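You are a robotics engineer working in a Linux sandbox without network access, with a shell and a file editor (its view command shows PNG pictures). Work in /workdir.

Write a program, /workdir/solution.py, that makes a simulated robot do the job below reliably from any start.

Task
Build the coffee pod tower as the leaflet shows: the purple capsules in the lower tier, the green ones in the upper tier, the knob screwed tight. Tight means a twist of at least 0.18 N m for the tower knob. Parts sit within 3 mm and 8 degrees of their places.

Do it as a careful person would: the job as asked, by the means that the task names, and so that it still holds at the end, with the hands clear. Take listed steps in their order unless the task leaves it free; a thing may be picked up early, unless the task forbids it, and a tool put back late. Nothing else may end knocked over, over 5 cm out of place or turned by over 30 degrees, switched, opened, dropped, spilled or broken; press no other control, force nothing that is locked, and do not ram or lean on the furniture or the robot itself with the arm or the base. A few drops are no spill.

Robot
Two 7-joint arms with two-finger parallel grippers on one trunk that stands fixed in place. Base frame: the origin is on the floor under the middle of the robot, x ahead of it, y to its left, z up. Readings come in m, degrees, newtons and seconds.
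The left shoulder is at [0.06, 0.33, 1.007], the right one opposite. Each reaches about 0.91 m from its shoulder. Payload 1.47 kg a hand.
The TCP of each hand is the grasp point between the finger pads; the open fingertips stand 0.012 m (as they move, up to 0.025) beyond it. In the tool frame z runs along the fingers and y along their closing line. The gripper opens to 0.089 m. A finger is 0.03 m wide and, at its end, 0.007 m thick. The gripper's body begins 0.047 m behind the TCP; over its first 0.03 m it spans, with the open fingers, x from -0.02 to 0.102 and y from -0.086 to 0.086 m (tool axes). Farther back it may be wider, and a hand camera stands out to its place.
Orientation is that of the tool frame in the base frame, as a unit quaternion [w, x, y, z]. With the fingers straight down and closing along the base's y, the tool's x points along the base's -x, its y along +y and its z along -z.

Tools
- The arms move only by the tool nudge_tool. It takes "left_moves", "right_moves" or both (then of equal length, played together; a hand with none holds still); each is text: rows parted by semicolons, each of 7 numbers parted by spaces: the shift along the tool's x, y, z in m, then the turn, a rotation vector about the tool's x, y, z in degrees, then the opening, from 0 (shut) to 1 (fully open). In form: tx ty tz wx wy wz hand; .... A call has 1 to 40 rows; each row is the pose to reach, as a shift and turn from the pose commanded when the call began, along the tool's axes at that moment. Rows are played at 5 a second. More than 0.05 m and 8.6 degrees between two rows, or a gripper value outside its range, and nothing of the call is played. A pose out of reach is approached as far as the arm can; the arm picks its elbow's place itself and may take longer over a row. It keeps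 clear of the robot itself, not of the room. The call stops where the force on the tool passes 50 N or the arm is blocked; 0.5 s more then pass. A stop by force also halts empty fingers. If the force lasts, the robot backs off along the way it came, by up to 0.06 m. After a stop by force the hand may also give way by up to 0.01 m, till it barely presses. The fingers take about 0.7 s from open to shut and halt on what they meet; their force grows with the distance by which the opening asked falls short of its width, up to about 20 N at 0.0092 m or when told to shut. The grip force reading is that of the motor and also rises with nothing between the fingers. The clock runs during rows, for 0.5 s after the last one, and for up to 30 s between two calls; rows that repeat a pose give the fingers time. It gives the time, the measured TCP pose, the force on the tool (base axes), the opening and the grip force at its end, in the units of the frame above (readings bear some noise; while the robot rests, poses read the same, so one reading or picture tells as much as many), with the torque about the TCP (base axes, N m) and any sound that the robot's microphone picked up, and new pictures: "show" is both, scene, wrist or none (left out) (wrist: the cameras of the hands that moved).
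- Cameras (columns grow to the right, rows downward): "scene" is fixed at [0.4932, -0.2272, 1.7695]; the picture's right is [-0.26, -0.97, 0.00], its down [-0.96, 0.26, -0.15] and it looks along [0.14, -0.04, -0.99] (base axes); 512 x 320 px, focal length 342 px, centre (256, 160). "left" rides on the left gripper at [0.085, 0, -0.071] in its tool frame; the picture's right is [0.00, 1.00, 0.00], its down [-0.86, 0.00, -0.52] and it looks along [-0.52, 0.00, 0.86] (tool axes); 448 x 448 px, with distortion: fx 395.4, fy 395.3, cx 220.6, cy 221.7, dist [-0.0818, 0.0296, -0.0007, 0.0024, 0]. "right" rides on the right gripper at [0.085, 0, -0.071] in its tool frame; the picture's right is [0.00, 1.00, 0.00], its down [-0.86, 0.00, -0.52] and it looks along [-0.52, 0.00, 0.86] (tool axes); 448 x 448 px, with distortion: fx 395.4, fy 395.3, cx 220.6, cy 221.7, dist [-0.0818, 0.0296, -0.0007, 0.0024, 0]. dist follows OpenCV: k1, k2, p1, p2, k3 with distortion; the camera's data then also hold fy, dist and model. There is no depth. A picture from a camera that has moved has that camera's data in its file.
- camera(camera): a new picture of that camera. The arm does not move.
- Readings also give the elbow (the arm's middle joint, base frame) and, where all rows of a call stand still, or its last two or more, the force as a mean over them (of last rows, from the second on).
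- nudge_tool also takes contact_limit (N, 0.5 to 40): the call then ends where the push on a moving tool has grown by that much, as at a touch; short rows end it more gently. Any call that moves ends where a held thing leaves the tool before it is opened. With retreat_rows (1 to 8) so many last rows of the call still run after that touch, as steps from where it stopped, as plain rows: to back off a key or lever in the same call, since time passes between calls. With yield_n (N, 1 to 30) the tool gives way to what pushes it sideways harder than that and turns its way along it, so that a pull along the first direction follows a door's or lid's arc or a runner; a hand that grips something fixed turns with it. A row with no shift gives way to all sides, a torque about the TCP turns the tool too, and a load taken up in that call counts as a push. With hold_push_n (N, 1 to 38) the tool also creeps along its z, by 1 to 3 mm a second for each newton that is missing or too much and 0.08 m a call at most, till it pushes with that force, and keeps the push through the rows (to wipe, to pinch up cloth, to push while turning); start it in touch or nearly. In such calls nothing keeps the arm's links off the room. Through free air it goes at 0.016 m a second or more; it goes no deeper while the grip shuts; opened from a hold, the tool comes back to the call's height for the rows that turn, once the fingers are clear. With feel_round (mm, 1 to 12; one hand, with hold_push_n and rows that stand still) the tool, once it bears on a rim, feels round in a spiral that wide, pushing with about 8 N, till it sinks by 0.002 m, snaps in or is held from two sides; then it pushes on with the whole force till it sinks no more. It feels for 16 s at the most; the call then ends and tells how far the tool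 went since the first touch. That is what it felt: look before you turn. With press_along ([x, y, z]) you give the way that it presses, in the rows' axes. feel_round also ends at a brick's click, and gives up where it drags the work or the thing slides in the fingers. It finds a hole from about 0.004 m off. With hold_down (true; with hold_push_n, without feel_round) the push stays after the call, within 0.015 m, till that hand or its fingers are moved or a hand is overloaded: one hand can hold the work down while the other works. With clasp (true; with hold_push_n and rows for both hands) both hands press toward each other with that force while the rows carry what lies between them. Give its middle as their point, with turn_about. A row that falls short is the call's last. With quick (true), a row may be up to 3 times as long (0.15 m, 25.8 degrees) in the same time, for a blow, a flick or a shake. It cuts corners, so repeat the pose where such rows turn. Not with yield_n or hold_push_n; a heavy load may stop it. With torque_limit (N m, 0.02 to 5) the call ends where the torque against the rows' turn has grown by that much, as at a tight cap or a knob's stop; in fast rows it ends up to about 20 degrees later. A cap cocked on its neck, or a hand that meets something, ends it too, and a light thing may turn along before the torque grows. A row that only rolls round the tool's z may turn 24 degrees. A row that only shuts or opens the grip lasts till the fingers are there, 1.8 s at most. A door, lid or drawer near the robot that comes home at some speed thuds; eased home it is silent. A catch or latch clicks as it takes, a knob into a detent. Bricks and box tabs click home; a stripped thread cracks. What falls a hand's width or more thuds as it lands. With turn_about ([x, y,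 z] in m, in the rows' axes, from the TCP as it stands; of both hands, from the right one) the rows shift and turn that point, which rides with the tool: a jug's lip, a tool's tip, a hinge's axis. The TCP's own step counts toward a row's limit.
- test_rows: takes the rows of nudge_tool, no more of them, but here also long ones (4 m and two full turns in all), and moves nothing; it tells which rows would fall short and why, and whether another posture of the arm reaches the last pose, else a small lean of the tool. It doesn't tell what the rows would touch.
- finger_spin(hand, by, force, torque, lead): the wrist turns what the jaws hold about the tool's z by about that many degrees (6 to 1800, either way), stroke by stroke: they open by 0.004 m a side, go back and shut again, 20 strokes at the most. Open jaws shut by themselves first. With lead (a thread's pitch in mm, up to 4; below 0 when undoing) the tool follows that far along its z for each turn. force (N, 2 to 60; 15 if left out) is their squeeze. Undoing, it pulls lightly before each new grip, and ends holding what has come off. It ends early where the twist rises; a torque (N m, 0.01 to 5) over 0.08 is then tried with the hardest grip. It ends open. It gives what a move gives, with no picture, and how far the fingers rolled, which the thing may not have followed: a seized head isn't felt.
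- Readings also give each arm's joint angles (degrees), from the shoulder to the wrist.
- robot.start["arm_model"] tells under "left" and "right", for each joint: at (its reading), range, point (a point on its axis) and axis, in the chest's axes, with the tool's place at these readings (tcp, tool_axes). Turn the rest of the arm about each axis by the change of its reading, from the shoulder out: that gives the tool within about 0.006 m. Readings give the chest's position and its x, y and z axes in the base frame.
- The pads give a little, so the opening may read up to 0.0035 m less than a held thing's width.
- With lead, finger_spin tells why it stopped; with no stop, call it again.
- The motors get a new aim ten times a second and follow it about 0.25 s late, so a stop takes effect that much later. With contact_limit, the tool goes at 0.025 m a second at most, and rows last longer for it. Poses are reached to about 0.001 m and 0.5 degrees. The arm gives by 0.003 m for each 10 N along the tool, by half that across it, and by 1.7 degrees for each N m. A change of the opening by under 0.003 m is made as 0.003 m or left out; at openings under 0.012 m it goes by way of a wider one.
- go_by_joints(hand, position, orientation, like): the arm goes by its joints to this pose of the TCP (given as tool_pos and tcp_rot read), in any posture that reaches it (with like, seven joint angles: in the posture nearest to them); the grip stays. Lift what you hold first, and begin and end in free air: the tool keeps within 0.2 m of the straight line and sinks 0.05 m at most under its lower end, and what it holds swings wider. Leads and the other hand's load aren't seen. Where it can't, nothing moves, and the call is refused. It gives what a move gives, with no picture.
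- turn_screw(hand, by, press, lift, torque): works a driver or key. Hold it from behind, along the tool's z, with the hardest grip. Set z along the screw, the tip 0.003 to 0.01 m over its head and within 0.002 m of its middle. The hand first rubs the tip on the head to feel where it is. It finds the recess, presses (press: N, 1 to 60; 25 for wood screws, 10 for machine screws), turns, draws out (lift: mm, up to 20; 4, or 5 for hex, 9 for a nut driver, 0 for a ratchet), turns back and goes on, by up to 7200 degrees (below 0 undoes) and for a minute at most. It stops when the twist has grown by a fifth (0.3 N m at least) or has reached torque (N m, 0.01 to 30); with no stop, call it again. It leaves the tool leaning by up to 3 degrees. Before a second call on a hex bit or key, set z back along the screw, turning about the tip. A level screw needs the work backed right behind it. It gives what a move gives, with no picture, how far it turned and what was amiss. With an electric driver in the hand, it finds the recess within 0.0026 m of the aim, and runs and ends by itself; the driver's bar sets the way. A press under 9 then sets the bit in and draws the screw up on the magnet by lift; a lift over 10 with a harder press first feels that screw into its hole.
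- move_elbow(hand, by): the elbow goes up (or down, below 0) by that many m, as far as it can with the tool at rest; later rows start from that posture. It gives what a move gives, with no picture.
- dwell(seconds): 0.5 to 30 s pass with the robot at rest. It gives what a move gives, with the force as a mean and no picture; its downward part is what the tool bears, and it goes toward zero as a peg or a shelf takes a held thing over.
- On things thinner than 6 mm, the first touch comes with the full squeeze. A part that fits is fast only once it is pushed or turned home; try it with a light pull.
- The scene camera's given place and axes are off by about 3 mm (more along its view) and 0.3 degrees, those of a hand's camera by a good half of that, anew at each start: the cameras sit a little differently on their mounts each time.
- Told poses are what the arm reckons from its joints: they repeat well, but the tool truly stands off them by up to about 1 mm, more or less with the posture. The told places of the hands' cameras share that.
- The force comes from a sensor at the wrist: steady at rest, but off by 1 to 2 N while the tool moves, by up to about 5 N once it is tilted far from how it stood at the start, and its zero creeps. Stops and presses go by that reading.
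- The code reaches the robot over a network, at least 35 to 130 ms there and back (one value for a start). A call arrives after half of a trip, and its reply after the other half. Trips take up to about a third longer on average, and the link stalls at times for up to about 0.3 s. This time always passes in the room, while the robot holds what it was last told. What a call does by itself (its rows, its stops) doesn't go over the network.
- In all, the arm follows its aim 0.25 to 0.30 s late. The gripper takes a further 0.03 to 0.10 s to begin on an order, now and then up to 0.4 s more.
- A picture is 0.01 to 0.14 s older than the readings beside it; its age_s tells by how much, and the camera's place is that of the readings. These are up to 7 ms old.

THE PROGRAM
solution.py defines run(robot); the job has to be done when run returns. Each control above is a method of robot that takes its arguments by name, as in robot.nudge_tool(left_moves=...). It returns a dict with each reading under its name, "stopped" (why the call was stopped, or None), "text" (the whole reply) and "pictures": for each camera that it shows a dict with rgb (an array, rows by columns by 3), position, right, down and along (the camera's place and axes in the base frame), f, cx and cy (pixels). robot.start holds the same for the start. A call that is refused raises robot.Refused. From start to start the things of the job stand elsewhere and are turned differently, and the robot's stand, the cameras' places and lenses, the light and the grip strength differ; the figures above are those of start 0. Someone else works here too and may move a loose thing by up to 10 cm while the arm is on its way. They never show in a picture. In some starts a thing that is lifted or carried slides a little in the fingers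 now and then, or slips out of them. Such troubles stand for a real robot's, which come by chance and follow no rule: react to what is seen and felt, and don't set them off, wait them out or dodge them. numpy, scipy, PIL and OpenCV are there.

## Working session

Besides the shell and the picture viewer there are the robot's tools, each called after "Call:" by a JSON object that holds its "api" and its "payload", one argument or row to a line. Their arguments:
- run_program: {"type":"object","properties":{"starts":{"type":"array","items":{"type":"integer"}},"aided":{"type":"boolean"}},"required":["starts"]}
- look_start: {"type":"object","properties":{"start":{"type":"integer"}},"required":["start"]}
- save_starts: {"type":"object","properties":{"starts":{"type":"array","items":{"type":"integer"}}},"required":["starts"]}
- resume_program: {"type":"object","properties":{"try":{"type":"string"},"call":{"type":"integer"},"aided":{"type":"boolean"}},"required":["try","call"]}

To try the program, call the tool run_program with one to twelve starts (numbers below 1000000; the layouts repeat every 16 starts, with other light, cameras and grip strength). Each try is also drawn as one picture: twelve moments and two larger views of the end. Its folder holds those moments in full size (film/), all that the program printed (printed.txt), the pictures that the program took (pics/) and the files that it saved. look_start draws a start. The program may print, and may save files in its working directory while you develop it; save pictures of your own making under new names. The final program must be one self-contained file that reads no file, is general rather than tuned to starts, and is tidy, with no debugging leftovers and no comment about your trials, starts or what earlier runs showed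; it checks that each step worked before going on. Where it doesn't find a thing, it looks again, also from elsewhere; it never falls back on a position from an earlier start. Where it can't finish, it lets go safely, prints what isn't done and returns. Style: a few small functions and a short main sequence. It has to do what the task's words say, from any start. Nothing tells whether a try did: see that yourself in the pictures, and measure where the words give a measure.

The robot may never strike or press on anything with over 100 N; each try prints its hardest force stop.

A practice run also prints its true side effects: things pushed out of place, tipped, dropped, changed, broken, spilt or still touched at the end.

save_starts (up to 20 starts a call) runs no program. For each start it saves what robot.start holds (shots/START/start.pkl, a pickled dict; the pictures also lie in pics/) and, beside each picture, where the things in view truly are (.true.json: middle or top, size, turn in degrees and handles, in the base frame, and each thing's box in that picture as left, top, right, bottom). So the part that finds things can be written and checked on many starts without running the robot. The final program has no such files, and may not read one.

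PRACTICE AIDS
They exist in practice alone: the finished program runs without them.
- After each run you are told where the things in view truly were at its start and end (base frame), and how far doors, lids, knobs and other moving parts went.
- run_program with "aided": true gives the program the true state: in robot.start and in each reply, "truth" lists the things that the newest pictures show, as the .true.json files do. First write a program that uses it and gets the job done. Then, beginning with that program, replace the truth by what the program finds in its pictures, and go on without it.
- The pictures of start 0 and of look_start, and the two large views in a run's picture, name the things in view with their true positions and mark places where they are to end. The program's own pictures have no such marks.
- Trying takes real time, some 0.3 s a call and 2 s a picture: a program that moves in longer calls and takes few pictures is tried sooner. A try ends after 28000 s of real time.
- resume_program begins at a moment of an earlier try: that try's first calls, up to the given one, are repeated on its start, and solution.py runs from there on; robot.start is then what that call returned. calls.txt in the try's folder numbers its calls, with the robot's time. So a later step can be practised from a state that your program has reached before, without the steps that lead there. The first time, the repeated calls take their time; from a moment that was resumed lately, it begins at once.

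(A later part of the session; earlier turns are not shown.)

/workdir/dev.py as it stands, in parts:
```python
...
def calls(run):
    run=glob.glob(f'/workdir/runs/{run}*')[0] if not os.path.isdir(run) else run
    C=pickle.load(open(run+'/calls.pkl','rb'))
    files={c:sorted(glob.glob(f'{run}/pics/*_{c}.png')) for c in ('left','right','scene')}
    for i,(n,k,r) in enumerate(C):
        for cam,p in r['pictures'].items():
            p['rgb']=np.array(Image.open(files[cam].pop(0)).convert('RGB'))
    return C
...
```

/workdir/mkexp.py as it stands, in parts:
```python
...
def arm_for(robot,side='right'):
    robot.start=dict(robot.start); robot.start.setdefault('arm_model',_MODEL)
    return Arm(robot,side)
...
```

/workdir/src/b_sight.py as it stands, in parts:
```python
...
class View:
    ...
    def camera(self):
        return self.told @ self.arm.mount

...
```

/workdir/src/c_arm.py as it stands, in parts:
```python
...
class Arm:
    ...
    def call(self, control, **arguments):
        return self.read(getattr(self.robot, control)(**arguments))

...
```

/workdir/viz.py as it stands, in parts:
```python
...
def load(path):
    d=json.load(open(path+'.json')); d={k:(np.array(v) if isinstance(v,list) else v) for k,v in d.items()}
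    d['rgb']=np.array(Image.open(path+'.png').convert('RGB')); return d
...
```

View /workdir/runs/018_start0/film.png

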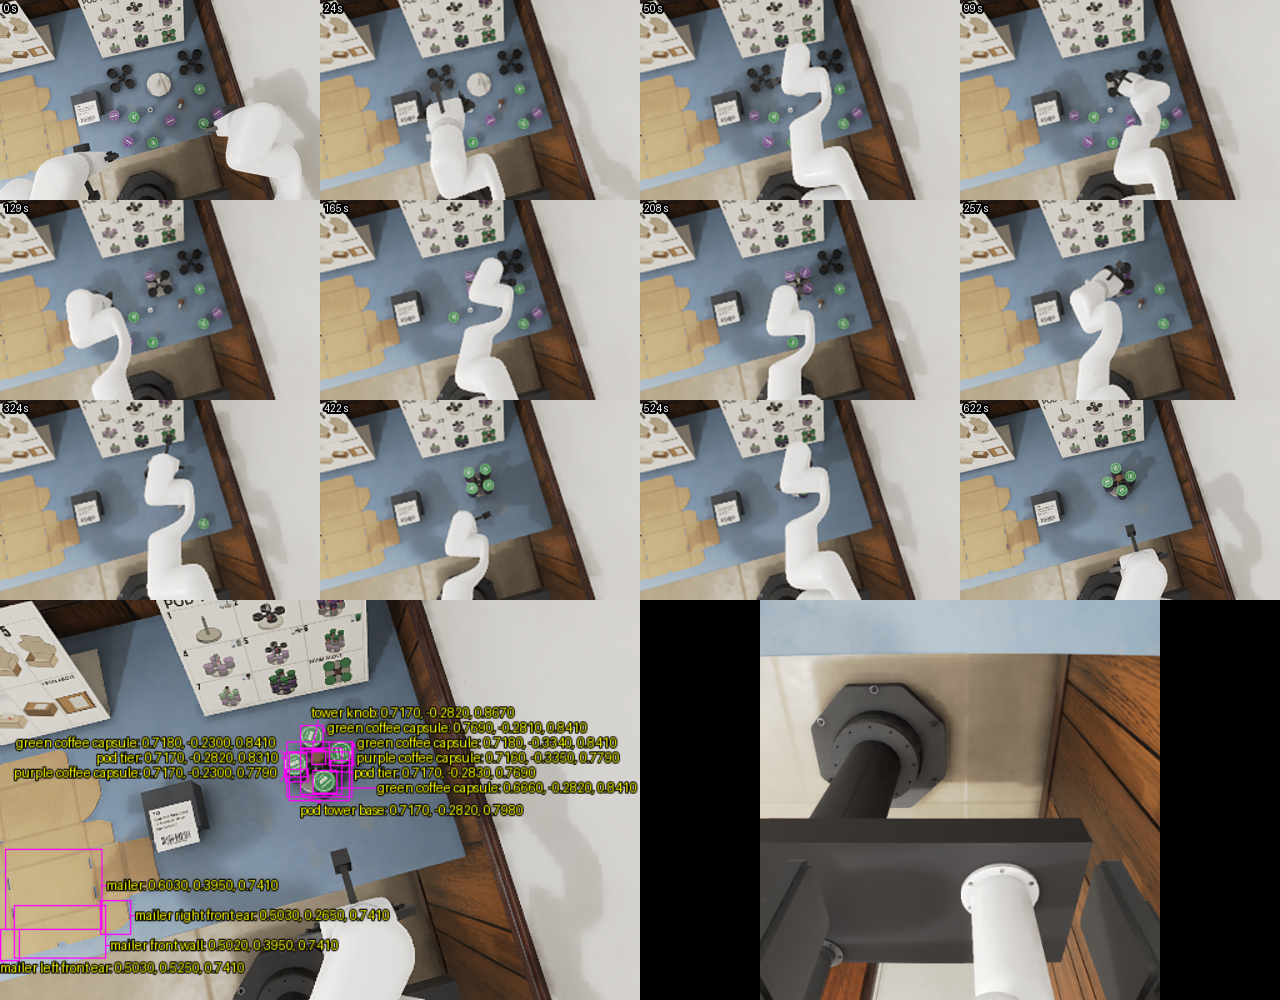

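```bash
cd /workdir; cat > tw.py <<'E'
import sys,pickle,numpy as np,glob
def tr(r,name):
    for t in r.get('truth') or []:
        if t['name']==name: return t
def show(run,frm=None):
    C=pickle.load(open(f'/workdir/runs/{run}/calls.pkl','rb'))
    if frm is None:
        frm=[i for i,(n,k,r) in enumerate(C) if 'torque_limit' in k and r['stopped']]
        frm=frm[0]-4 if frm else 0
    print('==',run)
    for i,(n,k,r) in enumerate(C):
        if i<frm or 'right_tool_pos' not in r: continue
        b,kn=tr(r,'pod tower base'),tr(r,'tower knob')
        key=[x for x in b if 'turn' in x][0] if b else None
        opt={a:(len(v.split(';')) if 'moves' in a else v) for a,v in k.items()}
        print(i,n[:6],*opt.values(),'z %.4f j7 %.0f Fz %.1f Tz %.2f w %.4f gf %.0f'%(r['right_tool_pos'][2],r['right_joint angles'][6],r['right_wrist_force'][2],r['right_ft_torque'][2],r['right_width'],r['right_gripper_force']),
              'base %.1f rel %.1f'%(b[key],(kn[key]-b[key])%360) if b and kn else '', (r['stopped'] or '')[:50])
        if r['right_tool_pos'][2]>0.93 and i>frm+3: break
if __name__=='__main__':
    for run in sys.argv[1:]: show(run)
E
python3 - <<'E'
import pickle
C=pickle.load(open('/workdir/runs/018_start0/calls.pkl','rb'))
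print(C[-30][2]['truth'][:2]); print(C[-30][2]['text'])
E
python3 tw.py 018_start0 018_start4 018_start6
```

```text
[{'name': 'pod tower base', 'centre': [0.717, -0.282, 0.798], 'size': [0.116, 0.116, 0.117], 'yaw': -133.0, 'tilt': 0, 'foot_top_z': [0.74, 0.857]}, {'name': 'pod tier', 'centre': [0.717, -0.282, 0.769], 'size': [0.121, 0.121, 0.03], 'yaw': -43.0, 'tilt': 0, 'foot_top_z': [0.754, 0.784]}]
t: 559.9
left_tool_pos: [0.4001, 0.4197, 1.0798]
left_tcp_rot: [-0.002, 1.0, 0.0, 0.0]
left_wrist_force: [0.0, -0.1, -0.5]
left_mean force: [0.07, 0.04, -0.52]
left_ft_torque: [0.03, 0.0, 0.01]
left_width: 0.0888
left_gripper_force: 0.0
left_joint angles: [-4.7, -24.8, -7.8, 122.1, -3.5, 82.5, -11.3]
left_elbow: [-0.0159, 0.331, 1.295]
right_tool_pos: [0.7184, -0.2822, 0.9013]
right_tcp_rot: [-0.001, 0.955, 0.297, 0.0]
right_wrist_force: [-1.1, 0.1, 2.8]
right_mean force: [-1.17, -0.02, 2.73]
right_ft_torque: [0.08, -0.04, 0.13]
right_width: 0.0297
right_gripper_force: 20.4
right_joint angles: [-150.1, -50.2, 134.8, 65.9, 34.3, 76.4, -46.5]
right_elbow: [0.294, -0.2381, 1.1659]
right joints allow a turn about the tool's z of: [230.0, -140.0]
chest position: [-0.0002, -0.0001, 1.0071]
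chest axes: [[1.0, 0.0, 0.0001], [0.0, 1.0, 0.0], [-0.0001, 0.0, 1.0]]
== 018_start0Traceback (most recent call last):
  File "/workdir/tw.py", line 20, in <module>
    for run in sys.argv[1:]: show(run)
                             ~~~~^^^^^
  File "/workdir/tw.py", line 14, in show
    key=[x for x in b if 'turn' in x][0] if b else None
        ~~~~~~~~~~~~~~~~~~~~~~~~~~~~~^^^
IndexError: list index out of range
```

```bash
cd /workdir; sed -i "s/key=\[x for x in b if 'turn' in x\]\[0\] if b else None/key='yaw'/" tw.py; python3 tw.py 018_start0 018_start4 018_start6
```

```text
== 018_start0
308 nudge_ 1 z 0.9016 j7 105 Fz -0.1 Tz 0.00 w 0.0437 gf 0 base -131.0 rel 107.0 
309 nudge_ 10 z 0.9015 j7 -128 Fz 0.1 Tz 0.00 w 0.0437 gf 0 base -131.0 rel 107.0 
310 nudge_ 2 z 0.9020 j7 -128 Fz 0.1 Tz 0.00 w 0.0437 gf 0 base -131.0 rel 107.0 
311 nudge_ 1 z 0.9026 j7 -128 Fz 1.1 Tz 0.01 w 0.0299 gf 20 base -131.0 rel 107.0 
312 nudge_ 11 0.08 z 0.9014 j7 16 Fz -0.1 Tz -0.02 w 0.0297 gf 20 base -133.0 rel 329.0 stopped in row 9 (right hand): the torque grew by 
313 nudge_ 1 z 0.9013 j7 16 Fz 0.0 Tz 0.01 w 0.0437 gf 0 base -133.0 rel 329.0 
314 move_e right 0.02967590147271801 z 0.9017 j7 20 Fz 0.1 Tz 0.00 w 0.0437 gf 0 base -133.0 rel 329.0 
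315 nudge_ 13 z 0.9017 j7 -64 Fz -0.1 Tz 0.01 w 0.0437 gf 0 base -133.0 rel 329.0 
316 nudge_ 1 z 0.9016 j7 -64 Fz -0.1 Tz 0.02 w 0.0297 gf 20 base -133.0 rel 329.0 
317 nudge_ 4 3 z 0.9016 j7 -61 Fz 4.4 Tz 0.07 w 0.0297 gf 20 base -133.0 rel 325.0 
318 nudge_ 4 3 z 0.9015 j7 -57 Fz 2.7 Tz 0.08 w 0.0297 gf 19 base -133.0 rel 322.0 
319 nudge_ 4 3 z 0.9015 j7 -54 Fz 2.8 Tz 0.10 w 0.0297 gf 20 base -133.0 rel 319.0 
320 nudge_ 4 3 z 0.9014 j7 -50 Fz 3.0 Tz 0.09 w 0.0297 gf 20 base -133.0 rel 316.0 
321 nudge_ 4 3 z 0.9013 j7 -46 Fz 2.8 Tz 0.13 w 0.0297 gf 20 base -133.0 rel 313.0 
322 nudge_ 4 3 z 0.9013 j7 -43 Fz 2.8 Tz 0.13 w 0.0297 gf 20 base -133.0 rel 311.0 
323 nudge_ 4 3 z 0.9012 j7 -39 Fz 3.6 Tz 0.16 w 0.0297 gf 20 base -133.0 rel 309.0 
324 nudge_ 4 3 z 0.9011 j7 -35 Fz 3.9 Tz 0.13 w 0.0297 gf 20 base -134.0 rel 307.0 
325 nudge_ 4 3 z 0.9010 j7 -32 Fz 3.5 Tz 0.18 w 0.0297 gf 20 base -134.0 rel 305.0 
326 nudge_ 4 3 z 0.9009 j7 -28 Fz 3.6 Tz 0.21 w 0.0299 gf 20 base -134.0 rel 304.0 
327 nudge_ 4 3 z 0.9007 j7 -24 Fz 2.6 Tz 0.18 w 0.0299 gf 20 base -134.0 rel 304.0 
328 nudge_ 4 3 z 0.9006 j7 -20 Fz 2.7 Tz 0.13 w 0.0297 gf 19 base -134.0 rel 304.0 
329 nudge_ 4 3 z 0.9006 j7 -17 Fz 3.2 Tz 0.14 w 0.0297 gf 20 base -134.0 rel 304.0 
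330 nudge_ 4 3 z 0.9005 j7 -13 Fz 3.3 Tz 0.18 w 0.0297 gf 20 base -134.0 rel 303.0 
331 nudge_ 4 3 z 0.9004 j7 -9 Fz 2.8 Tz 0.20 w 0.0297 gf 20 base -134.0 rel 303.0 
332 nudge_ 1 z 0.8990 j7 -8 Fz -0.1 Tz 0.01 w 0.0437 gf 0 base -134.0 rel 303.0 
333 nudge_ 3 z 0.9407 j7 -8 Fz 0.0 Tz 0.01 w 0.0437 gf 0 base -134.0 rel 303.0 
== 018_start4
350 nudge_ 1 z 0.9012 j7 105 Fz 0.0 Tz 0.01 w 0.0437 gf 0 base -44.0 rel 224.0 
351 nudge_ 10 z 0.9009 j7 -128 Fz -0.2 Tz 0.01 w 0.0437 gf 0 base -44.0 rel 224.0 
352 nudge_ 2 z 0.9019 j7 -128 Fz 0.1 Tz 0.00 w 0.0437 gf 0 base -44.0 rel 224.0 
353 nudge_ 1 z 0.9017 j7 -128 Fz 0.8 Tz 0.01 w 0.0297 gf 28 base -44.0 rel 224.0 
354 nudge_ 11 0.08 z 0.9007 j7 28 Fz 0.0 Tz 0.00 w 0.0297 gf 28 base -54.0 rel 71.0 stopped in row 10 (right hand): the torque grew by
355 nudge_ 1 z 0.9010 j7 28 Fz 0.0 Tz 0.00 w 0.0444 gf 0 base -54.0 rel 71.0 
356 move_e right 0.03343591016758255 z 0.9009 j7 33 Fz 0.0 Tz 0.00 w 0.0444 gf 0 base -54.0 rel 71.0 
357 nudge_ 14 z 0.9027 j7 -65 Fz -0.1 Tz 0.01 w 0.0444 gf 0 base -54.0 rel 71.0 
358 nudge_ 1 z 0.9030 j7 -65 Fz 1.8 Tz -0.02 w 0.0301 gf 28 base -54.0 rel 71.0 
359 nudge_ 4 3 z 0.9028 j7 -61 Fz 2.6 Tz 0.01 w 0.0301 gf 28 base -56.0 rel 69.0 
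360 nudge_ 4 3 z 0.9027 j7 -57 Fz 3.6 Tz 0.03 w 0.0301 gf 28 base -58.0 rel 67.0 
361 nudge_ 4 3 z 0.9025 j7 -53 Fz 3.2 Tz 0.05 w 0.0301 gf 28 base -59.0 rel 64.0 
362 nudge_ 4 3 z 0.9024 j7 -50 Fz 3.0 Tz 0.06 w 0.0301 gf 28 base -60.0 rel 61.0 
363 nudge_ 4 3 z 0.9026 j7 -46 Fz 2.7 Tz 0.08 w 0.0301 gf 28 base -63.0 rel 60.0 
364 nudge_ 4 3 z 0.9024 j7 -42 Fz 2.5 Tz 0.08 w 0.0301 gf 28 base -65.0 rel 58.0 
365 nudge_ 4 3 z 0.9025 j7 -39 Fz 2.5 Tz 0.05 w 0.0301 gf 28 base -68.0 rel 57.0 
366 nudge_ 4 3 z 0.9021 j7 -35 Fz 3.1 Tz 0.02 w 0.0301 gf 28 base -72.0 rel 57.0 
367 nudge_ 4 3 z 0.9020 j7 -31 Fz 3.0 Tz -0.02 w 0.0301 gf 28 base -76.0 rel 57.0 
368 nudge_ 4 3 z 0.9017 j7 -27 Fz 2.5 Tz 0.07 w 0.0301 gf 28 base -79.0 rel 56.0 
369 nudge_ 4 3 z 0.9016 j7 -24 Fz 2.6 Tz 0.11 w 0.0301 gf 27 base -80.0 rel 54.0 
370 nudge_ 4 3 z 0.9016 j7 -20 Fz 3.8 Tz 0.13 w 0.0301 gf 28 base -80.0 rel 50.0 
371 nudge_ 4 3 z 0.9016 j7 -17 Fz 2.7 Tz 0.17 w 0.0301 gf 28 base -80.0 rel 46.0 
372 nudge_ 4 3 z 0.9016 j7 -13 Fz 4.3 Tz 0.20 w 0.0301 gf 28 base -80.0 rel 43.0 
373 nudge_ 4 3 z 0.9015 j7 -9 Fz 3.3 Tz 0.18 w 0.0301 gf 28 base -80.0 rel 43.0 
374 nudge_ 1 z 0.9003 j7 -9 Fz 0.1 Tz 0.00 w 0.0437 gf 0 base -80.0 rel 43.0 
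375 nudge_ 2 z 0.9410 j7 -8 Fz 0.1 Tz 0.01 w 0.0437 gf 0 base -80.0 rel 43.0 
== 018_start6
320 nudge_ 1 z 0.9030 j7 108 Fz 0.4 Tz 0.01 w 0.0443 gf 0 base -114.0 rel 120.0 
321 nudge_ 10 z 0.9012 j7 -127 Fz 0.3 Tz 0.01 w 0.0443 gf 0 base -114.0 rel 120.0 
322 nudge_ 2 z 0.9025 j7 -127 Fz 0.0 Tz 0.00 w 0.0443 gf 0 base -114.0 rel 120.0 
323 nudge_ 1 z 0.9026 j7 -127 Fz 0.3 Tz 0.00 w 0.0301 gf 28 base -114.0 rel 120.0 
324 nudge_ 11 0.08 z 0.9021 j7 1 Fz 1.2 Tz -0.01 w 0.0301 gf 28 base -117.0 rel 351.0 stopped in row 8 (right hand): the torque grew by 
325 nudge_ 1 z 0.9021 j7 1 Fz 0.3 Tz 0.01 w 0.0437 gf 0 base -117.0 rel 351.0 
326 move_e right 0.0223456087157016 z 0.9021 j7 4 Fz 0.3 Tz 0.01 w 0.0437 gf 0 base -117.0 rel 351.0 
327 nudge_ 10 z 0.9021 j7 -65 Fz 0.2 Tz 0.00 w 0.0437 gf 0 base -117.0 rel 351.0 
328 nudge_ 1 z 0.9020 j7 -65 Fz 0.4 Tz -0.01 w 0.0295 gf 28 base -117.0 rel 351.0 
329 nudge_ 4 3 z 0.9020 j7 -61 Fz 3.2 Tz 0.06 w 0.0295 gf 29 base -117.0 rel 347.0 
330 nudge_ 4 3 z 0.9020 j7 -58 Fz 3.2 Tz 0.08 w 0.0295 gf 28 base -117.0 rel 344.0 
331 nudge_ 4 3 z 0.9020 j7 -54 Fz 3.6 Tz 0.11 w 0.0295 gf 28 base -117.0 rel 339.0 
332 nudge_ 4 3 z 0.9020 j7 -50 Fz 2.6 Tz 0.12 w 0.0295 gf 28 base -117.0 rel 335.0 
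333 nudge_ 4 3 z 0.9020 j7 -46 Fz 4.2 Tz 0.17 w 0.0295 gf 28 base -117.0 rel 332.0 
334 nudge_ 4 3 z 0.9019 j7 -43 Fz 2.9 Tz 0.22 w 0.0295 gf 27 base -117.0 rel 328.0 
335 nudge_ 4 3 z 0.9018 j7 -39 Fz 4.3 Tz 0.31 w 0.0295 gf 28 base -117.0 rel 324.0 
336 nudge_ 1 z 0.9004 j7 -38 Fz 0.4 Tz 0.01 w 0.0437 gf 0 base -117.0 rel 324.0 
337 nudge_ 2 z 0.9408 j7 -37 Fz 0.3 Tz 0.01 w 0.0437 gf 0 base -117.0 rel 324.0 
```

```bash
cd /workdir; python3 - <<'E'
import pickle,glob,numpy as np
for d in sorted(glob.glob('runs/01[38]_start*')):
    C=pickle.load(open(d+'/calls.pkl','rb'))
    g=[r['right_gripper_force'] for n,k,r in C if 'right_gripper_force' in r and 0.028<r['right_width']<0.031 and r['right_gripper_force']>10]
    print(d,np.round(np.median(g),1) if g else None,len(g))
E
sed -i "s/Fz %.1f Tz/F %s Tz/; s/r\['right_wrist_force'\]\[2\]/r.get('right_mean force',r['right_wrist_force'])/" tw.py; python3 tw.py 018_start0 018_start4 018_start1 018_start3 018_start8| grep -E "==| 4 3 |11 0.08"; python3 -c "
import pickle;s=pickle.load(open('/workdir/shots/1/start.pkl','rb'));print(s['text'][:3000])"
```

```text
runs/013_start0 19.8 12
runs/013_start2 None 0
runs/013_start5 27.9 24
runs/013_start6 None 0
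runs/013_start7 27.8 17
runs/013_start9 27.9 15
runs/018_start0 19.9 61
runs/018_start1 27.9 46
runs/018_start3 27.9 48
runs/018_start4 27.8 57
runs/018_start6 28.0 42
runs/018_start8 28.0 51
== 018_start0
312 nudge_ 11 0.08 z 0.9014 j7 16 F [1.9, -0.9, -0.1] Tz -0.02 w 0.0297 gf 20 base -133.0 rel 329.0 stopped in row 9 (right hand): the torque grew by 
317 nudge_ 4 3 z 0.9016 j7 -61 F [-2.62, -0.23, 4.12] Tz 0.07 w 0.0297 gf 20 base -133.0 rel 325.0 
318 nudge_ 4 3 z 0.9015 j7 -57 F [-1.91, 0.01, 2.6] Tz 0.08 w 0.0297 gf 19 base -133.0 rel 322.0 
319 nudge_ 4 3 z 0.9015 j7 -54 F [-1.46, 0.52, 2.79] Tz 0.10 w 0.0297 gf 20 base -133.0 rel 319.0 
320 nudge_ 4 3 z 0.9014 j7 -50 F [-1.9, 0.07, 2.99] Tz 0.09 w 0.0297 gf 20 base -133.0 rel 316.0 
321 nudge_ 4 3 z 0.9013 j7 -46 F [-1.17, -0.02, 2.73] Tz 0.13 w 0.0297 gf 20 base -133.0 rel 313.0 
322 nudge_ 4 3 z 0.9013 j7 -43 F [-1.18, 0.55, 3.1] Tz 0.13 w 0.0297 gf 20 base -133.0 rel 311.0 
323 nudge_ 4 3 z 0.9012 j7 -39 F [-1.86, -0.06, 3.54] Tz 0.16 w 0.0297 gf 20 base -133.0 rel 309.0 
324 nudge_ 4 3 z 0.9011 j7 -35 F [-0.9, -0.12, 3.37] Tz 0.13 w 0.0297 gf 20 base -134.0 rel 307.0 
325 nudge_ 4 3 z 0.9010 j7 -32 F [-1.15, 0.1, 3.45] Tz 0.18 w 0.0297 gf 20 base -134.0 rel 305.0 
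326 nudge_ 4 3 z 0.9009 j7 -28 F [-0.54, -0.68, 3.21] Tz 0.21 w 0.0299 gf 20 base -134.0 rel 304.0 
327 nudge_ 4 3 z 0.9007 j7 -24 F [-0.66, -0.86, 3.0] Tz 0.18 w 0.0299 gf 20 base -134.0 rel 304.0 
328 nudge_ 4 3 z 0.9006 j7 -20 F [-0.12, -0.52, 2.7] Tz 0.13 w 0.0297 gf 19 base -134.0 rel 304.0 
329 nudge_ 4 3 z 0.9006 j7 -17 F [-0.2, -0.76, 3.08] Tz 0.14 w 0.0297 gf 20 base -134.0 rel 304.0 
330 nudge_ 4 3 z 0.9005 j7 -13 F [-0.8, -1.28, 3.18] Tz 0.18 w 0.0297 gf 20 base -134.0 rel 303.0 
331 nudge_ 4 3 z 0.9004 j7 -9 F [-1.03, -2.22, 2.69] Tz 0.20 w 0.0297 gf 20 base -134.0 rel 303.0 
== 018_start4
354 nudge_ 11 0.08 z 0.9007 j7 28 F [-2.2, 1.7, 0.0] Tz 0.00 w 0.0297 gf 28 base -54.0 rel 71.0 stopped in row 10 (right hand): the torque grew by
359 nudge_ 4 3 z 0.9028 j7 -61 F [-2.3, 2.79, 2.6] Tz 0.01 w 0.0301 gf 28 base -56.0 rel 69.0 
360 nudge_ 4 3 z 0.9027 j7 -57 F [-1.18, 3.23, 2.67] Tz 0.03 w 0.0301 gf 28 base -58.0 rel 67.0 
361 nudge_ 4 3 z 0.9025 j7 -53 F [0.52, 3.8, 3.16] Tz 0.05 w 0.0301 gf 28 base -59.0 rel 64.0 
362 nudge_ 4 3 z 0.9024 j7 -50 F [1.73, 3.79, 3.04] Tz 0.06 w 0.0301 gf 28 base -60.0 rel 61.0 
363 nudge_ 4 3 z 0.9026 j7 -46 F [3.12, 2.12, 2.76] Tz 0.08 w 0.0301 gf 28 base -63.0 rel 60.0 
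364 nudge_ 4 3 z 0.9024 j7 -42 F [3.88, 0.83, 2.58] Tz 0.08 w 0.0301 gf 28 base -65.0 rel 58.0 
365 nudge_ 4 3 z 0.9025 j7 -39 F [4.42, -1.2, 2.98] Tz 0.05 w 0.0301 gf 28 base -68.0 rel 57.0 
366 nudge_ 4 3 z 0.9021 j7 -35 F [2.03, -3.61, 3.04] Tz 0.02 w 0.0301 gf 28 base -72.0 rel 57.0 
367 nudge_ 4 3 z 0.9020 j7 -31 F [-3.48, -2.99, 3.73] Tz -0.02 w 0.0301 gf 28 base -76.0 rel 57.0 
368 nudge_ 4 3 z 0.9017 j7 -27 F [-3.16, 0.26, 2.73] Tz 0.07 w 0.0301 gf 28 base -79.0 rel 56.0 
369 nudge_ 4 3 z 0.9016 j7 -24 F [-1.44, 0.57, 2.94] Tz 0.11 w 0.0301 gf 27 base -80.0 rel 54.0 
370 nudge_ 4 3 z 0.9016 j7 -20 F [-0.55, 0.07, 3.36] Tz 0.13 w 0.0301 gf 28 base -80.0 rel 50.0 
371 nudge_ 4 3 z 0.9016 j7 -17 F [-0.23, 0.02, 3.01] Tz 0.17 w 0.0301 gf 28 base -80.0 rel 46.0 
372 nudge_ 4 3 z 0.9016 j7 -13 F [-0.72, 0.02, 3.15] Tz 0.20 w 0.0301 gf 28 base -80.0 rel 43.0 
373 nudge_ 4 3 z 0.9015 j7 -9 F [-1.07, -0.21, 3.16] Tz 0.18 w 0.0301 gf 28 base -80.0 rel 43.0 
== 018_start1
303 nudge_ 11 0.08 z 0.9008 j7 29 F [1.8, 0.5, 0.2] Tz -0.01 w 0.0297 gf 28 base 109.0 rel 73.0 stopped in row 10 (right hand): the torque grew by
308 nudge_ 4 3 z 0.9023 j7 -63 F [0.18, -2.56, 3.22] Tz 0.04 w 0.0291 gf 28 base 108.0 rel 71.0 
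309 nudge_ 4 3 z 0.9023 j7 -59 F [0.22, -2.83, 2.67] Tz 0.07 w 0.0291 gf 28 base 108.0 rel 66.0 
310 nudge_ 4 3 z 0.9023 j7 -56 F [0.33, -2.62, 3.21] Tz 0.07 w 0.0291 gf 28 base 108.0 rel 62.0 
311 nudge_ 4 3 z 0.9023 j7 -52 F [0.33, -2.72, 2.72] Tz 0.10 w 0.0291 gf 28 base 108.0 rel 58.0 
312 nudge_ 4 3 z 0.9021 j7 -48 F [-1.44, -2.13, 3.83] Tz 0.10 w 0.0291 gf 28 base 107.0 rel 55.0 
313 nudge_ 4 3 z 0.9021 j7 -45 F [-3.02, -1.73, 3.69] Tz 0.09 w 0.0291 gf 28 base 106.0 rel 52.0 
314 nudge_ 4 3 z 0.9020 j7 -42 F [-0.71, 0.74, 2.65] Tz 0.19 w 0.0291 gf 28 base 105.0 rel 50.0 
315 nudge_ 4 3 z 0.9021 j7 -38 F [-0.3, 0.37, 2.77] Tz 0.24 w 0.0297 gf 27 base 104.0 rel 48.0 
== 018_start3
294 nudge_ 11 0.08 z 0.9019 j7 29 F [0.7, -0.4, 0.9] Tz -0.02 w 0.0300 gf 28 base -151.0 rel 150.0 stopped in row 9 (right hand): the torque grew by 
299 nudge_ 4 3 z 0.9013 j7 -61 F [-0.35, -1.45, 3.58] Tz 0.06 w 0.0300 gf 28 base -152.0 rel 148.0 
300 nudge_ 4 3 z 0.9013 j7 -57 F [0.03, -1.32, 3.03] Tz 0.06 w 0.0300 gf 28 base -152.0 rel 144.0 
301 nudge_ 4 3 z 0.9013 j7 -53 F [0.43, -1.04, 2.93] Tz 0.09 w 0.0300 gf 28 base -152.0 rel 140.0 
302 nudge_ 4 3 z 0.9012 j7 -50 F [0.69, -0.61, 3.05] Tz 0.09 w 0.0296 gf 28 base -152.0 rel 137.0 
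303 nudge_ 4 3 z 0.9012 j7 -46 F [0.7, -0.89, 3.21] Tz 0.11 w 0.0296 gf 28 base -152.0 rel 135.0 
304 nudge_ 4 3 z 0.9014 j7 -42 F [0.64, -1.08, 3.4] Tz 0.17 w 0.0296 gf 28 base -152.0 rel 133.0 
305 nudge_ 4 3 z 0.9014 j7 -38 F [1.15, -1.28, 2.47] Tz 0.18 w 0.0293 gf 28 base -152.0 rel 130.0 
306 nudge_ 4 3 z 0.9013 j7 -35 F [1.75, -1.47, 3.04] Tz 0.16 w 0.0296 gf 28 base -152.0 rel 127.0 
307 nudge_ 4 3 z 0.9013 j7 -31 F [1.0, -1.55, 2.82] Tz 0.22 w 0.0296 gf 28 base -152.0 rel 125.0 
308 nudge_ 4 3 z 0.9012 j7 -28 F [0.6, -1.17, 3.1] Tz 0.23 w 0.0296 gf 28 base -153.0 rel 123.0 
309 nudge_ 4 3 z 0.9011 j7 -24 F [0.47, -1.29, 2.72] Tz 0.25 w 0.0296 gf 27 base -155.0 rel 122.0 
== 018_start8
348 nudge_ 11 0.08 z 0.9027 j7 38 F [-0.9, 1.6, 1.8] Tz -0.07 w 0.0299 gf 28 base 34.0 rel 152.0 stopped in row 11 (right hand): the torque grew by
353 nudge_ 4 3 z 0.9019 j7 -63 F [-1.94, 0.58, 3.48] Tz 0.08 w 0.0296 gf 28 base 34.0 rel 148.0 
354 nudge_ 4 3 z 0.9019 j7 -59 F [-1.56, 0.67, 3.22] Tz 0.11 w 0.0296 gf 28 base 34.0 rel 144.0 
355 nudge_ 4 3 z 0.9018 j7 -56 F [-1.25, 0.25, 3.57] Tz 0.13 w 0.0296 gf 28 base 34.0 rel 140.0 
356 nudge_ 4 3 z 0.9018 j7 -52 F [-1.15, 0.67, 3.41] Tz 0.15 w 0.0296 gf 28 base 34.0 rel 136.0 
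357 nudge_ 4 3 z 0.9018 j7 -49 F [-0.84, 0.23, 3.39] Tz 0.20 w 0.0296 gf 28 base 34.0 rel 132.0 
358 nudge_ 4 3 z 0.9018 j7 -45 F [-0.33, 0.53, 2.6] Tz 0.24 w 0.0293 gf 28 base 33.0 rel 131.0 
359 nudge_ 4 3 z 0.9017 j7 -42 F [-0.5, 0.36, 3.66] Tz 0.24 w 0.0296 gf 28 base 33.0 rel 128.0 
360 nudge_ 4 3 z 0.9017 j7 -38 F [-0.45, 0.11, 3.22] Tz 0.30 w 0.0296 gf 28 base 31.0 rel 127.0 
t: 0.0
left_tool_pos: [0.4929, -0.0109, 1.0487]
left_tcp_rot: [0.0, 0.0, 1.0, 0.0]
left_wrist_force: [0.0, 0.0, 0.0]
left_ft_torque: [0.0, 0.0, 0.0]
left_width: 0.0888
left_gripper_force: 0.1
left_joint angles: [22.9, 15.2, 18.3, 85.1, -4.8, 80.4, -138.6]
left_elbow: [0.1689, 0.266, 1.2771]
right_tool_pos: [0.3368, -0.3597, 1.1432]
right_tcp_rot: [0.001, -0.001, 1.0, 0.001]
right_wrist_force: [0.0, 0.0, 0.0]
right_ft_torque: [0.0, 0.0, 0.0]
right_width: 0.0888
right_gripper_force: 0.1
right_joint angles: [-63.5, -47.1, 30.6, 118.1, 22.6, 103.6, 143.9]
right_elbow: [0.002, -0.1541, 1.2401]
chest position: [-0.0002, -0.0, 1.0072]
chest axes: [[1.0, 0.0004, 0.0], [-0.0004, 1.0, 0.0], [0.0, 0.0, 1.0]]
```

```bash
cd /workdir; cat mkexp.py; cat x1.py; python3 - <<'E'
import pickle
C=pickle.load(open('/workdir/runs/018_start0/calls.pkl','rb'))
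print(C[312][2]['stopped'])
E
sed -n 310,318p runs/018_start0/calls.txt | cut -c1-150
```

```text
# builds an experiment solution.py for resume_program: mkexp.py RUN file
import sys,glob,pickle,numpy as np
C=pickle.load(open(glob.glob(f'/workdir/runs/{sys.argv[1]}')[0]+'/calls.pkl','rb')); S=C[0][2]
src=''.join(open(f).read() for f in sorted(glob.glob('/workdir/src/[a-y]_*.py')))
pre='\n_MODEL=%r\n'%{k:{a:np.array(b).tolist() for a,b in v.items()} for k,v in S['arm_model'].items()}
pre+='''
def arm_for(robot,side='right'):
    robot.start=dict(robot.start); robot.start.setdefault('arm_model',_MODEL)
    return Arm(robot,side)
def tr(robot,*names):
    T=robot.camera(camera='right')['truth']
    return ' | '.join('%s %s y%d t%d'%(t['name'].split()[-1][:4],np.round(np.array(t['centre'])*1000).astype(int).tolist(),t['yaw'],t['tilt']) for t in T if any(n in t['name'] for n in names))
def st(A,r): return '%s z%s yaw %.0f F%s T%s w%.4f t%.0f %s'%((A.hand[:3]*1000).round(1),np.degrees(A.tool[:2,2]).round(1),A.hand[3],r['right_wrist_force'],r['right_ft_torque'],A.width,r['t'],(r['stopped'] or '')[:60])
'''
open('/workdir/solution.py','w').write(src+pre+open(sys.argv[2]).read()+open('/workdir/src/z_dev.py').read())
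def rel(robot):
    T={t['name']:t for t in robot.camera(camera='right')['truth']}; b,k=T['pod tower base'],T['tower knob']
    return 'base %s y%d t%d knob z%.3f rel %d'%(b['centre'][:2],b['yaw'],b['tilt'],k['centre'][2],(k['yaw']-b['yaw'])%360)
def roll(A,rows,**k):
    return A.call('nudge_tool',right_moves='; '.join(f'0 0 0 0 0 {a} {w/0.089:.4f}' for a,w in rows),**k)
def run(robot):
    A=arm_for(robot); print(rel(robot))
    az=heading(A.hand[:3]-A.shoulder)
    A.grip(0.040); A.move(np.array([0.5405,-0.204,0.901,az+60,0])); A.grip(0); print(rel(robot))
    r=roll(A,[(0,0)]*5,hold_push_n=5); print('push',st(A,r))
    for k in range(12):
        r=roll(A,[(4,0),(4,0),(4,0),(4,0),(4,0)],hold_push_n=5); print(st(A,r)[30:],r['right_gripper_force'],'\n    ',rel(robot))
    A.grip(0.04); print(st(A,roll(A,[(0,0.04)]*4)),rel(robot))
    for tq in (0.35,0.45):
        A.grip(0); r=roll(A,[(0,0)]*5,hold_push_n=6,hold_down=True); print('push',st(A,r))
        r=A.call('finger_spin',hand='right',by=30,torque=tq,force=60); print(tq,st(A,r),r['text'].split('\n')[-3:-1],'\n    ',rel(robot))
stopped in row 9 (right hand): the torque grew by the amount asked; the commanded pose is now the measured one
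310 542.8 s nudge_tool
311 543.8 s nudge_tool
312 546.2 s nudge_tool
313 547.2 s nudge_tool
314 548.3 s move_elbow
315 551.6 s nudge_tool
316 552.8 s nudge_tool
317 554.2 s nudge_tool
318 555.6 s nudge_tool
```

```bash
cd /workdir; cat > x1.py <<'E'
def rel(r):
    T={t['name']:t for t in r['truth']}; b,k=T['pod tower base'],T['tower knob']
    return 'b%d rel %d'%(b['yaw'],(k['yaw']-b['yaw'])%360)
def go(A,rows,**k):
    text='; '.join(' '.join('%.5f'%v for v in (*row,A.opening/0.089)) for row in rows)
    r=A.call('nudge_tool',right_moves=text,**k)
    A.F=np.array(r.get('right_mean force',r['right_wrist_force']))
    return 'z%.1f j7 %.1f F%s T%.2f w%.1f %s %s'%(A.hand[2]*1000,A.joints[6],A.F,A.twist,A.width*1000,rel(r),'STOP' if r['stopped'] else '')
def null(A,F0,n=3):
    for _ in range(n):
        s=A.tool[:3,:3].T@((A.F-F0)*(1,1,0))*0.0002
        print('  null',go(A,[(*s,0,0,0)]*3))
def run(robot):
    A=arm_for(robot); robot.camera(camera='right'); A.opening=0.044
    print(go(A,[(0,0,0,0,0,-a) for a in (24,48,72,96,96,96)])); F0=A.F
    for lim in (0.10,0.14,0.17,0.19,0.21,0.23):
        A.opening=0; print('grip',go(A,[(0,)*6]*4)); null(A,F0,2)
        print(lim,go(A,[(0,0,0,0,0,a) for a in range(1,31)],torque_limit=lim,hold_push_n=3))
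        A.opening=0.044; go(A,[(0,)*6]); print('open',go(A,[(0,0,0,0,0,-10)]*3))
    print('undo')
    for lim in (0.10,0.14,0.17,0.19,0.21):
        A.opening=0; go(A,[(0,)*6]*4); null(A,F0,1)
        print(lim,go(A,[(0,0,0,0,0,-a/2) for a in range(1,11)],torque_limit=lim))
        A.opening=0.044; go(A,[(0,)*6])
E
python3 mkexp.py 018_start0 x1.py
```

```text
(no output)
```

Call:
{"api": "resume_program", "payload": {
  "try": "018_start0",
  "call": 313,
  "aided": true
}}

```text
start 0: the program ran to its end; ended at 635 s after 58 calls; force stops 0; side effects: none; picture: runs/019_start0/film.png
truly, at the start (base frame, m): pod tower base middle [0.72, -0.282, 0.799], turned -94.0 degrees; pod tier middle [0.796, -0.11, 0.755], turned 0.0 degrees; purple coffee capsule middle [0.491, -0.078, 0.762], turned 42.0 degrees; purple coffee capsule middle [0.623, -0.043, 0.762], turned -92.0 degrees; purple coffee capsule middle [0.535, -0.287, 0.762], turned -79.0 degrees; purple coffee capsule middle [0.512, -0.507, 0.762], turned 110.0 degrees; pod tier middle [0.79, -0.462, 0.755], turned -99.0 degrees; green coffee capsule middle [0.482, -0.431, 0.762], turned -173.0 degrees; green coffee capsule middle [0.46, -0.185, 0.762], turned -18.0 degrees; green coffee capsule middle [0.641, -0.459, 0.762], turned 140.0 degrees; green coffee capsule middle [0.593, -0.129, 0.762], turned 164.0 degrees; spacer sleeve middle [0.607, -0.211, 0.756], turned -52.0 degrees; tower knob middle [0.6, -0.358, 0.755], turned 150.0 degrees; label middle [0.66, 0.065, 0.815], turned -90.0 degrees; label feeder middle [0.696, 0.065, 0.777], turned -90.0 degrees; mailer right inner wall middle [0.603, 0.182, 0.741], turned to 0.0 degrees (shut 90.0, open 0.0)
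truly, at the end (base frame, m): pod tower base middle [0.717, -0.282, 0.798], turned -133.0 degrees; pod tier middle [0.717, -0.282, 0.769], turned -43.0 degrees; purple coffee capsule middle [0.666, -0.284, 0.779], turned 0.0 degrees; purple coffee capsule middle [0.717, -0.23, 0.779], turned 142.0 degrees; purple coffee capsule middle [0.768, -0.281, 0.779], turned -128.0 degrees; purple coffee capsule middle [0.718, -0.335, 0.779], turned 103.0 degrees; pod tier middle [0.717, -0.282, 0.831], turned -133.0 degrees; green coffee capsule middle [0.769, -0.279, 0.841], turned 147.0 degrees; green coffee capsule middle [0.719, -0.333, 0.841], turned -4.0 degrees; green coffee capsule middle [0.717, -0.23, 0.841], turned 100.0 degrees; green coffee capsule middle [0.666, -0.283, 0.841], turned 120.0 degrees; spacer sleeve middle [0.717, -0.282, 0.8], turned -134.0 degrees; tower knob middle [0.717, -0.282, 0.867], turned -178.0 degrees; pod tower leaflet middle [1.012, -0.257, 0.873], turned -92.0 degrees; mailer front wall middle [0.502, 0.395, 0.741], turned to 0.0 degrees (shut 90.0, open 0.0); label middle [0.66, 0.065, 0.815], turned -90.0 degrees
truly, parts that move: mailer right inner wall turns from 90 (shut) to 0 (open) degrees: 0 at the start, 0 to 0 on the way, 0 at the end; mailer front wall turns from 90 (shut) to 0 (open) degrees: 0 at the start, 0 to 0 on the way, 0 at the end; mailer right front ear turns from 90 (shut) to 0 (open) degrees: -0 at the start, -0 to -0 on the way, -0 at the end; mailer left front ear turns from 90 (shut) to 0 (open) degrees: -0 at the start, -0 to -0 on the way, -0 at the end
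43.7 b-133 rel 324 
grip z901.4 j7 -82.5 F[-0.01 -0.54  0.33] T0.00 w29.7 b-133 rel 324 
  null z901.4 j7 -82.5 F[ 0.14 -0.71  0.42] T0.00 w29.7 b-133 rel 324 
  null z901.4 j7 -82.5 F[ 0.12 -0.75  0.42] T0.01 w29.7 b-133 rel 324 
0.14 z901.4 j7 -77.9 F[-0.4 -0.6  0.3] T-0.01 w29.7 b-133 rel 319 STOP
open z901.2 j7 -87.5 F[-0.54 -0.43 -0.14] T0.01 w43.7 b-133 rel 319 
grip z901.2 j7 -87.5 F[-0.19 -0.54  0.08] T0.02 w29.9 b-133 rel 319 
  null z901.2 j7 -87.5 F[-0.02 -0.66  0.22] T0.01 w29.9 b-133 rel 319 
  null z901.2 j7 -87.5 F[-0.05 -0.68  0.21] T0.02 w29.9 b-133 rel 319 
0.17 z901.1 j7 -83.4 F[-0.2 -0.2  0.6] T-0.10 w29.9 b-133 rel 315 STOP
open z901.1 j7 -93.3 F[-0.62 -0.15 -0.02] T0.01 w43.7 b-133 rel 315 
grip z901.1 j7 -93.3 F[-0.3  -0.28  0.06] T-0.01 w29.7 b-133 rel 315 
  null z901.1 j7 -93.3 F[-0.15 -0.31  0.05] T0.02 w29.7 b-133 rel 315 
  null z901.1 j7 -93.4 F[-0.15 -0.31  0.05] T0.05 w29.7 b-133 rel 315 
0.19 z901.1 j7 -88.5 F[ 0.2 -0.5  0.9] T-0.04 w29.7 b-133 rel 310 STOP
open z901.4 j7 -98.3 F[-0.48 -0.44  0.18] T0.02 w43.7 b-133 rel 310 
grip z901.3 j7 -98.3 F[-1.2  -0.33  0.56] T0.01 w29.7 b-133 rel 310 
  null z901.3 j7 -98.3 F[-1.47 -0.29  0.46] T0.02 w29.7 b-133 rel 310 
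  null z901.3 j7 -98.3 F[-1.44 -0.27  0.46] T0.01 w29.7 b-133 rel 310 
0.21 z901.0 j7 -91.9 F[-0.3 -0.2  0.5] T-0.14 w29.7 b-133 rel 310 STOP
open z901.0 j7 -101.6 F[-0.63 -0.13  0.21] T0.00 w43.7 b-133 rel 310 
grip z900.9 j7 -102.0 F[-0.16 -0.17  0.22] T-0.01 w29.9 b-133 rel 310 
  null z900.9 j7 -102.0 F[ 0.04 -0.17  0.31] T-0.01 w29.9 b-133 rel 310 
  null z900.9 j7 -102.0 F[ 0.04 -0.18  0.32] T-0.01 w29.9 b-133 rel 310 
0.23 z900.6 j7 -91.1 F[-0.5 -0.5  1. ] T-0.09 w29.7 b-133 rel 309 STOP
open z900.5 j7 -100.9 F[-0.65 -0.38 -0.03] T0.01 w43.7 b-133 rel 309 
undo
  null z900.4 j7 -100.9 F[-0.76 -0.32  0.14] T0.01 w29.9 b-133 rel 309 
0.1 z900.4 j7 -101.1 F[-0.7 -0.4  0.1] T0.02 w29.9 b-133 rel 309 STOP
  null z900.5 j7 -101.1 F[-0.58 -0.42  0.19] T0.01 w29.9 b-133 rel 309 
0.14 z900.5 j7 -101.5 F[-0.8 -0.5 -0.1] T0.14 w29.9 b-133 rel 310 STOP
  null z900.6 j7 -101.1 F[-0.77 -0.44  0.15] T0.02 w29.9 b-133 rel 310 
0.17 z900.6 j7 -101.6 F[-0.9 -0.5  0. ] T0.15 w29.9 b-133 rel 310 STOP
  null z900.7 j7 -101.2 F[-0.83 -0.36  0.18] T0.00 w29.9 b-133 rel 310 
0.19 z900.7 j7 -101.8 F[-1.  -0.9  0.1] T0.12 w29.9 b-133 rel 311 STOP
  null z900.8 j7 -101.8 F[-0.78 -0.61  0.25] T0.01 w29.9 b-133 rel 311 
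0.21 z900.8 j7 -106.2 F[-0.7 -0.6  0.1] T-0.09 w29.9 b-133 rel 315
```

```bash
cd /workdir; cat > by.py <<'E'
import sys,pickle,numpy as np
from tw import tr
for run in sys.argv[1:]:
    C=pickle.load(open(f'/workdir/runs/{run}/calls.pkl','rb')); last=None; out=[]
    for i,(n,k,r) in enumerate(C):
        b=tr(r,'pod tower base')
        if not b or 'right_tool_pos' not in r: continue
        if last is not None and abs((b['yaw']-last+180)%360-180)>=2:
            tag='S' if 'torque_limit' in k else 'P' if 'hold_push_n' in k else 'C' if 'contact_limit' in k else 'm%d'%len(k.get('right_moves','').split(';'))
            out.append('%d%s %+d F(%.1f,%.1f,%.1f)'%(i,tag,(b['yaw']-last+180)%360-180,*r['right_wrist_force']))
        last=b['yaw']
    print(run,'; '.join(out))
E
python3 by.py 018_start{0,1,3,4,6,8}
```

```text
018_start0 287S -5 F(2.8,1.2,0.7); 292S -15 F(-1.2,2.5,0.9); 297S -4 F(3.5,1.8,1.8); 302S -4 F(3.8,0.0,1.1); 307S -5 F(-3.3,-2.0,0.8); 312S -2 F(1.9,-0.9,-0.1)
018_start1 145P -2 F(-2.1,-0.6,0.5); 263S -4 F(-2.9,-0.2,1.0); 268S -7 F(3.7,1.4,0.3); 273S -8 F(-3.2,-0.8,2.6); 278S -3 F(-3.5,-0.1,1.0); 283S -12 F(-2.0,-1.8,0.3); 288S -7 F(-2.5,1.0,0.1); 293S -2 F(2.4,2.4,1.9); 298S -11 F(-1.8,2.0,1.2); 303S -9 F(1.8,0.5,0.2)
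018_start3 254S -10 F(-2.5,1.1,1.6); 259S -9 F(3.2,2.5,2.7); 264S -20 F(-3.6,-1.8,4.2); 269S -17 F(-0.3,-3.4,0.9); 279S -2 F(-2.1,-0.6,0.5); 294S -2 F(0.7,-0.4,0.9); 309P -2 F(1.0,-1.2,1.6)
018_start4 319S -10 F(2.1,-1.6,-0.1); 324S -2 F(-1.9,-3.0,1.0); 339S -16 F(1.6,-2.2,-0.2); 344S -14 F(1.5,2.3,0.0); 349S -12 F(3.6,-1.0,1.6); 354S -10 F(-2.2,1.7,0.0); 359P -2 F(-1.9,3.0,2.6); 360P -2 F(-1.6,3.4,3.6); 363P -3 F(3.0,2.2,2.7); 364P -2 F(3.9,0.9,2.5); 365P -3 F(4.6,-1.6,2.5); 366P -4 F(1.8,-3.7,3.1); 367P -4 F(-3.3,-2.7,3.0); 368P -3 F(-3.1,0.5,2.5)
018_start6 284S -4 F(-1.5,1.7,0.0); 309S -9 F(0.1,-1.6,0.2); 314S -15 F(-2.8,2.9,1.6); 319S +4 F(1.1,4.1,2.2); 324S -3 F(-1.9,0.0,1.2)
018_start8 308S -21 F(-0.2,-2.0,-0.2); 313S -12 F(-1.6,2.8,0.1); 318S -2 F(2.7,4.1,2.5); 323S -7 F(3.8,-1.1,1.0); 328S -7 F(-3.0,-2.8,3.8); 333S -7 F(-0.5,1.6,-0.1); 343S -3 F(2.0,1.5,-0.1); 348S -14 F(-0.9,1.6,1.8); 360P -2 F(-0.9,0.3,4.2)
```

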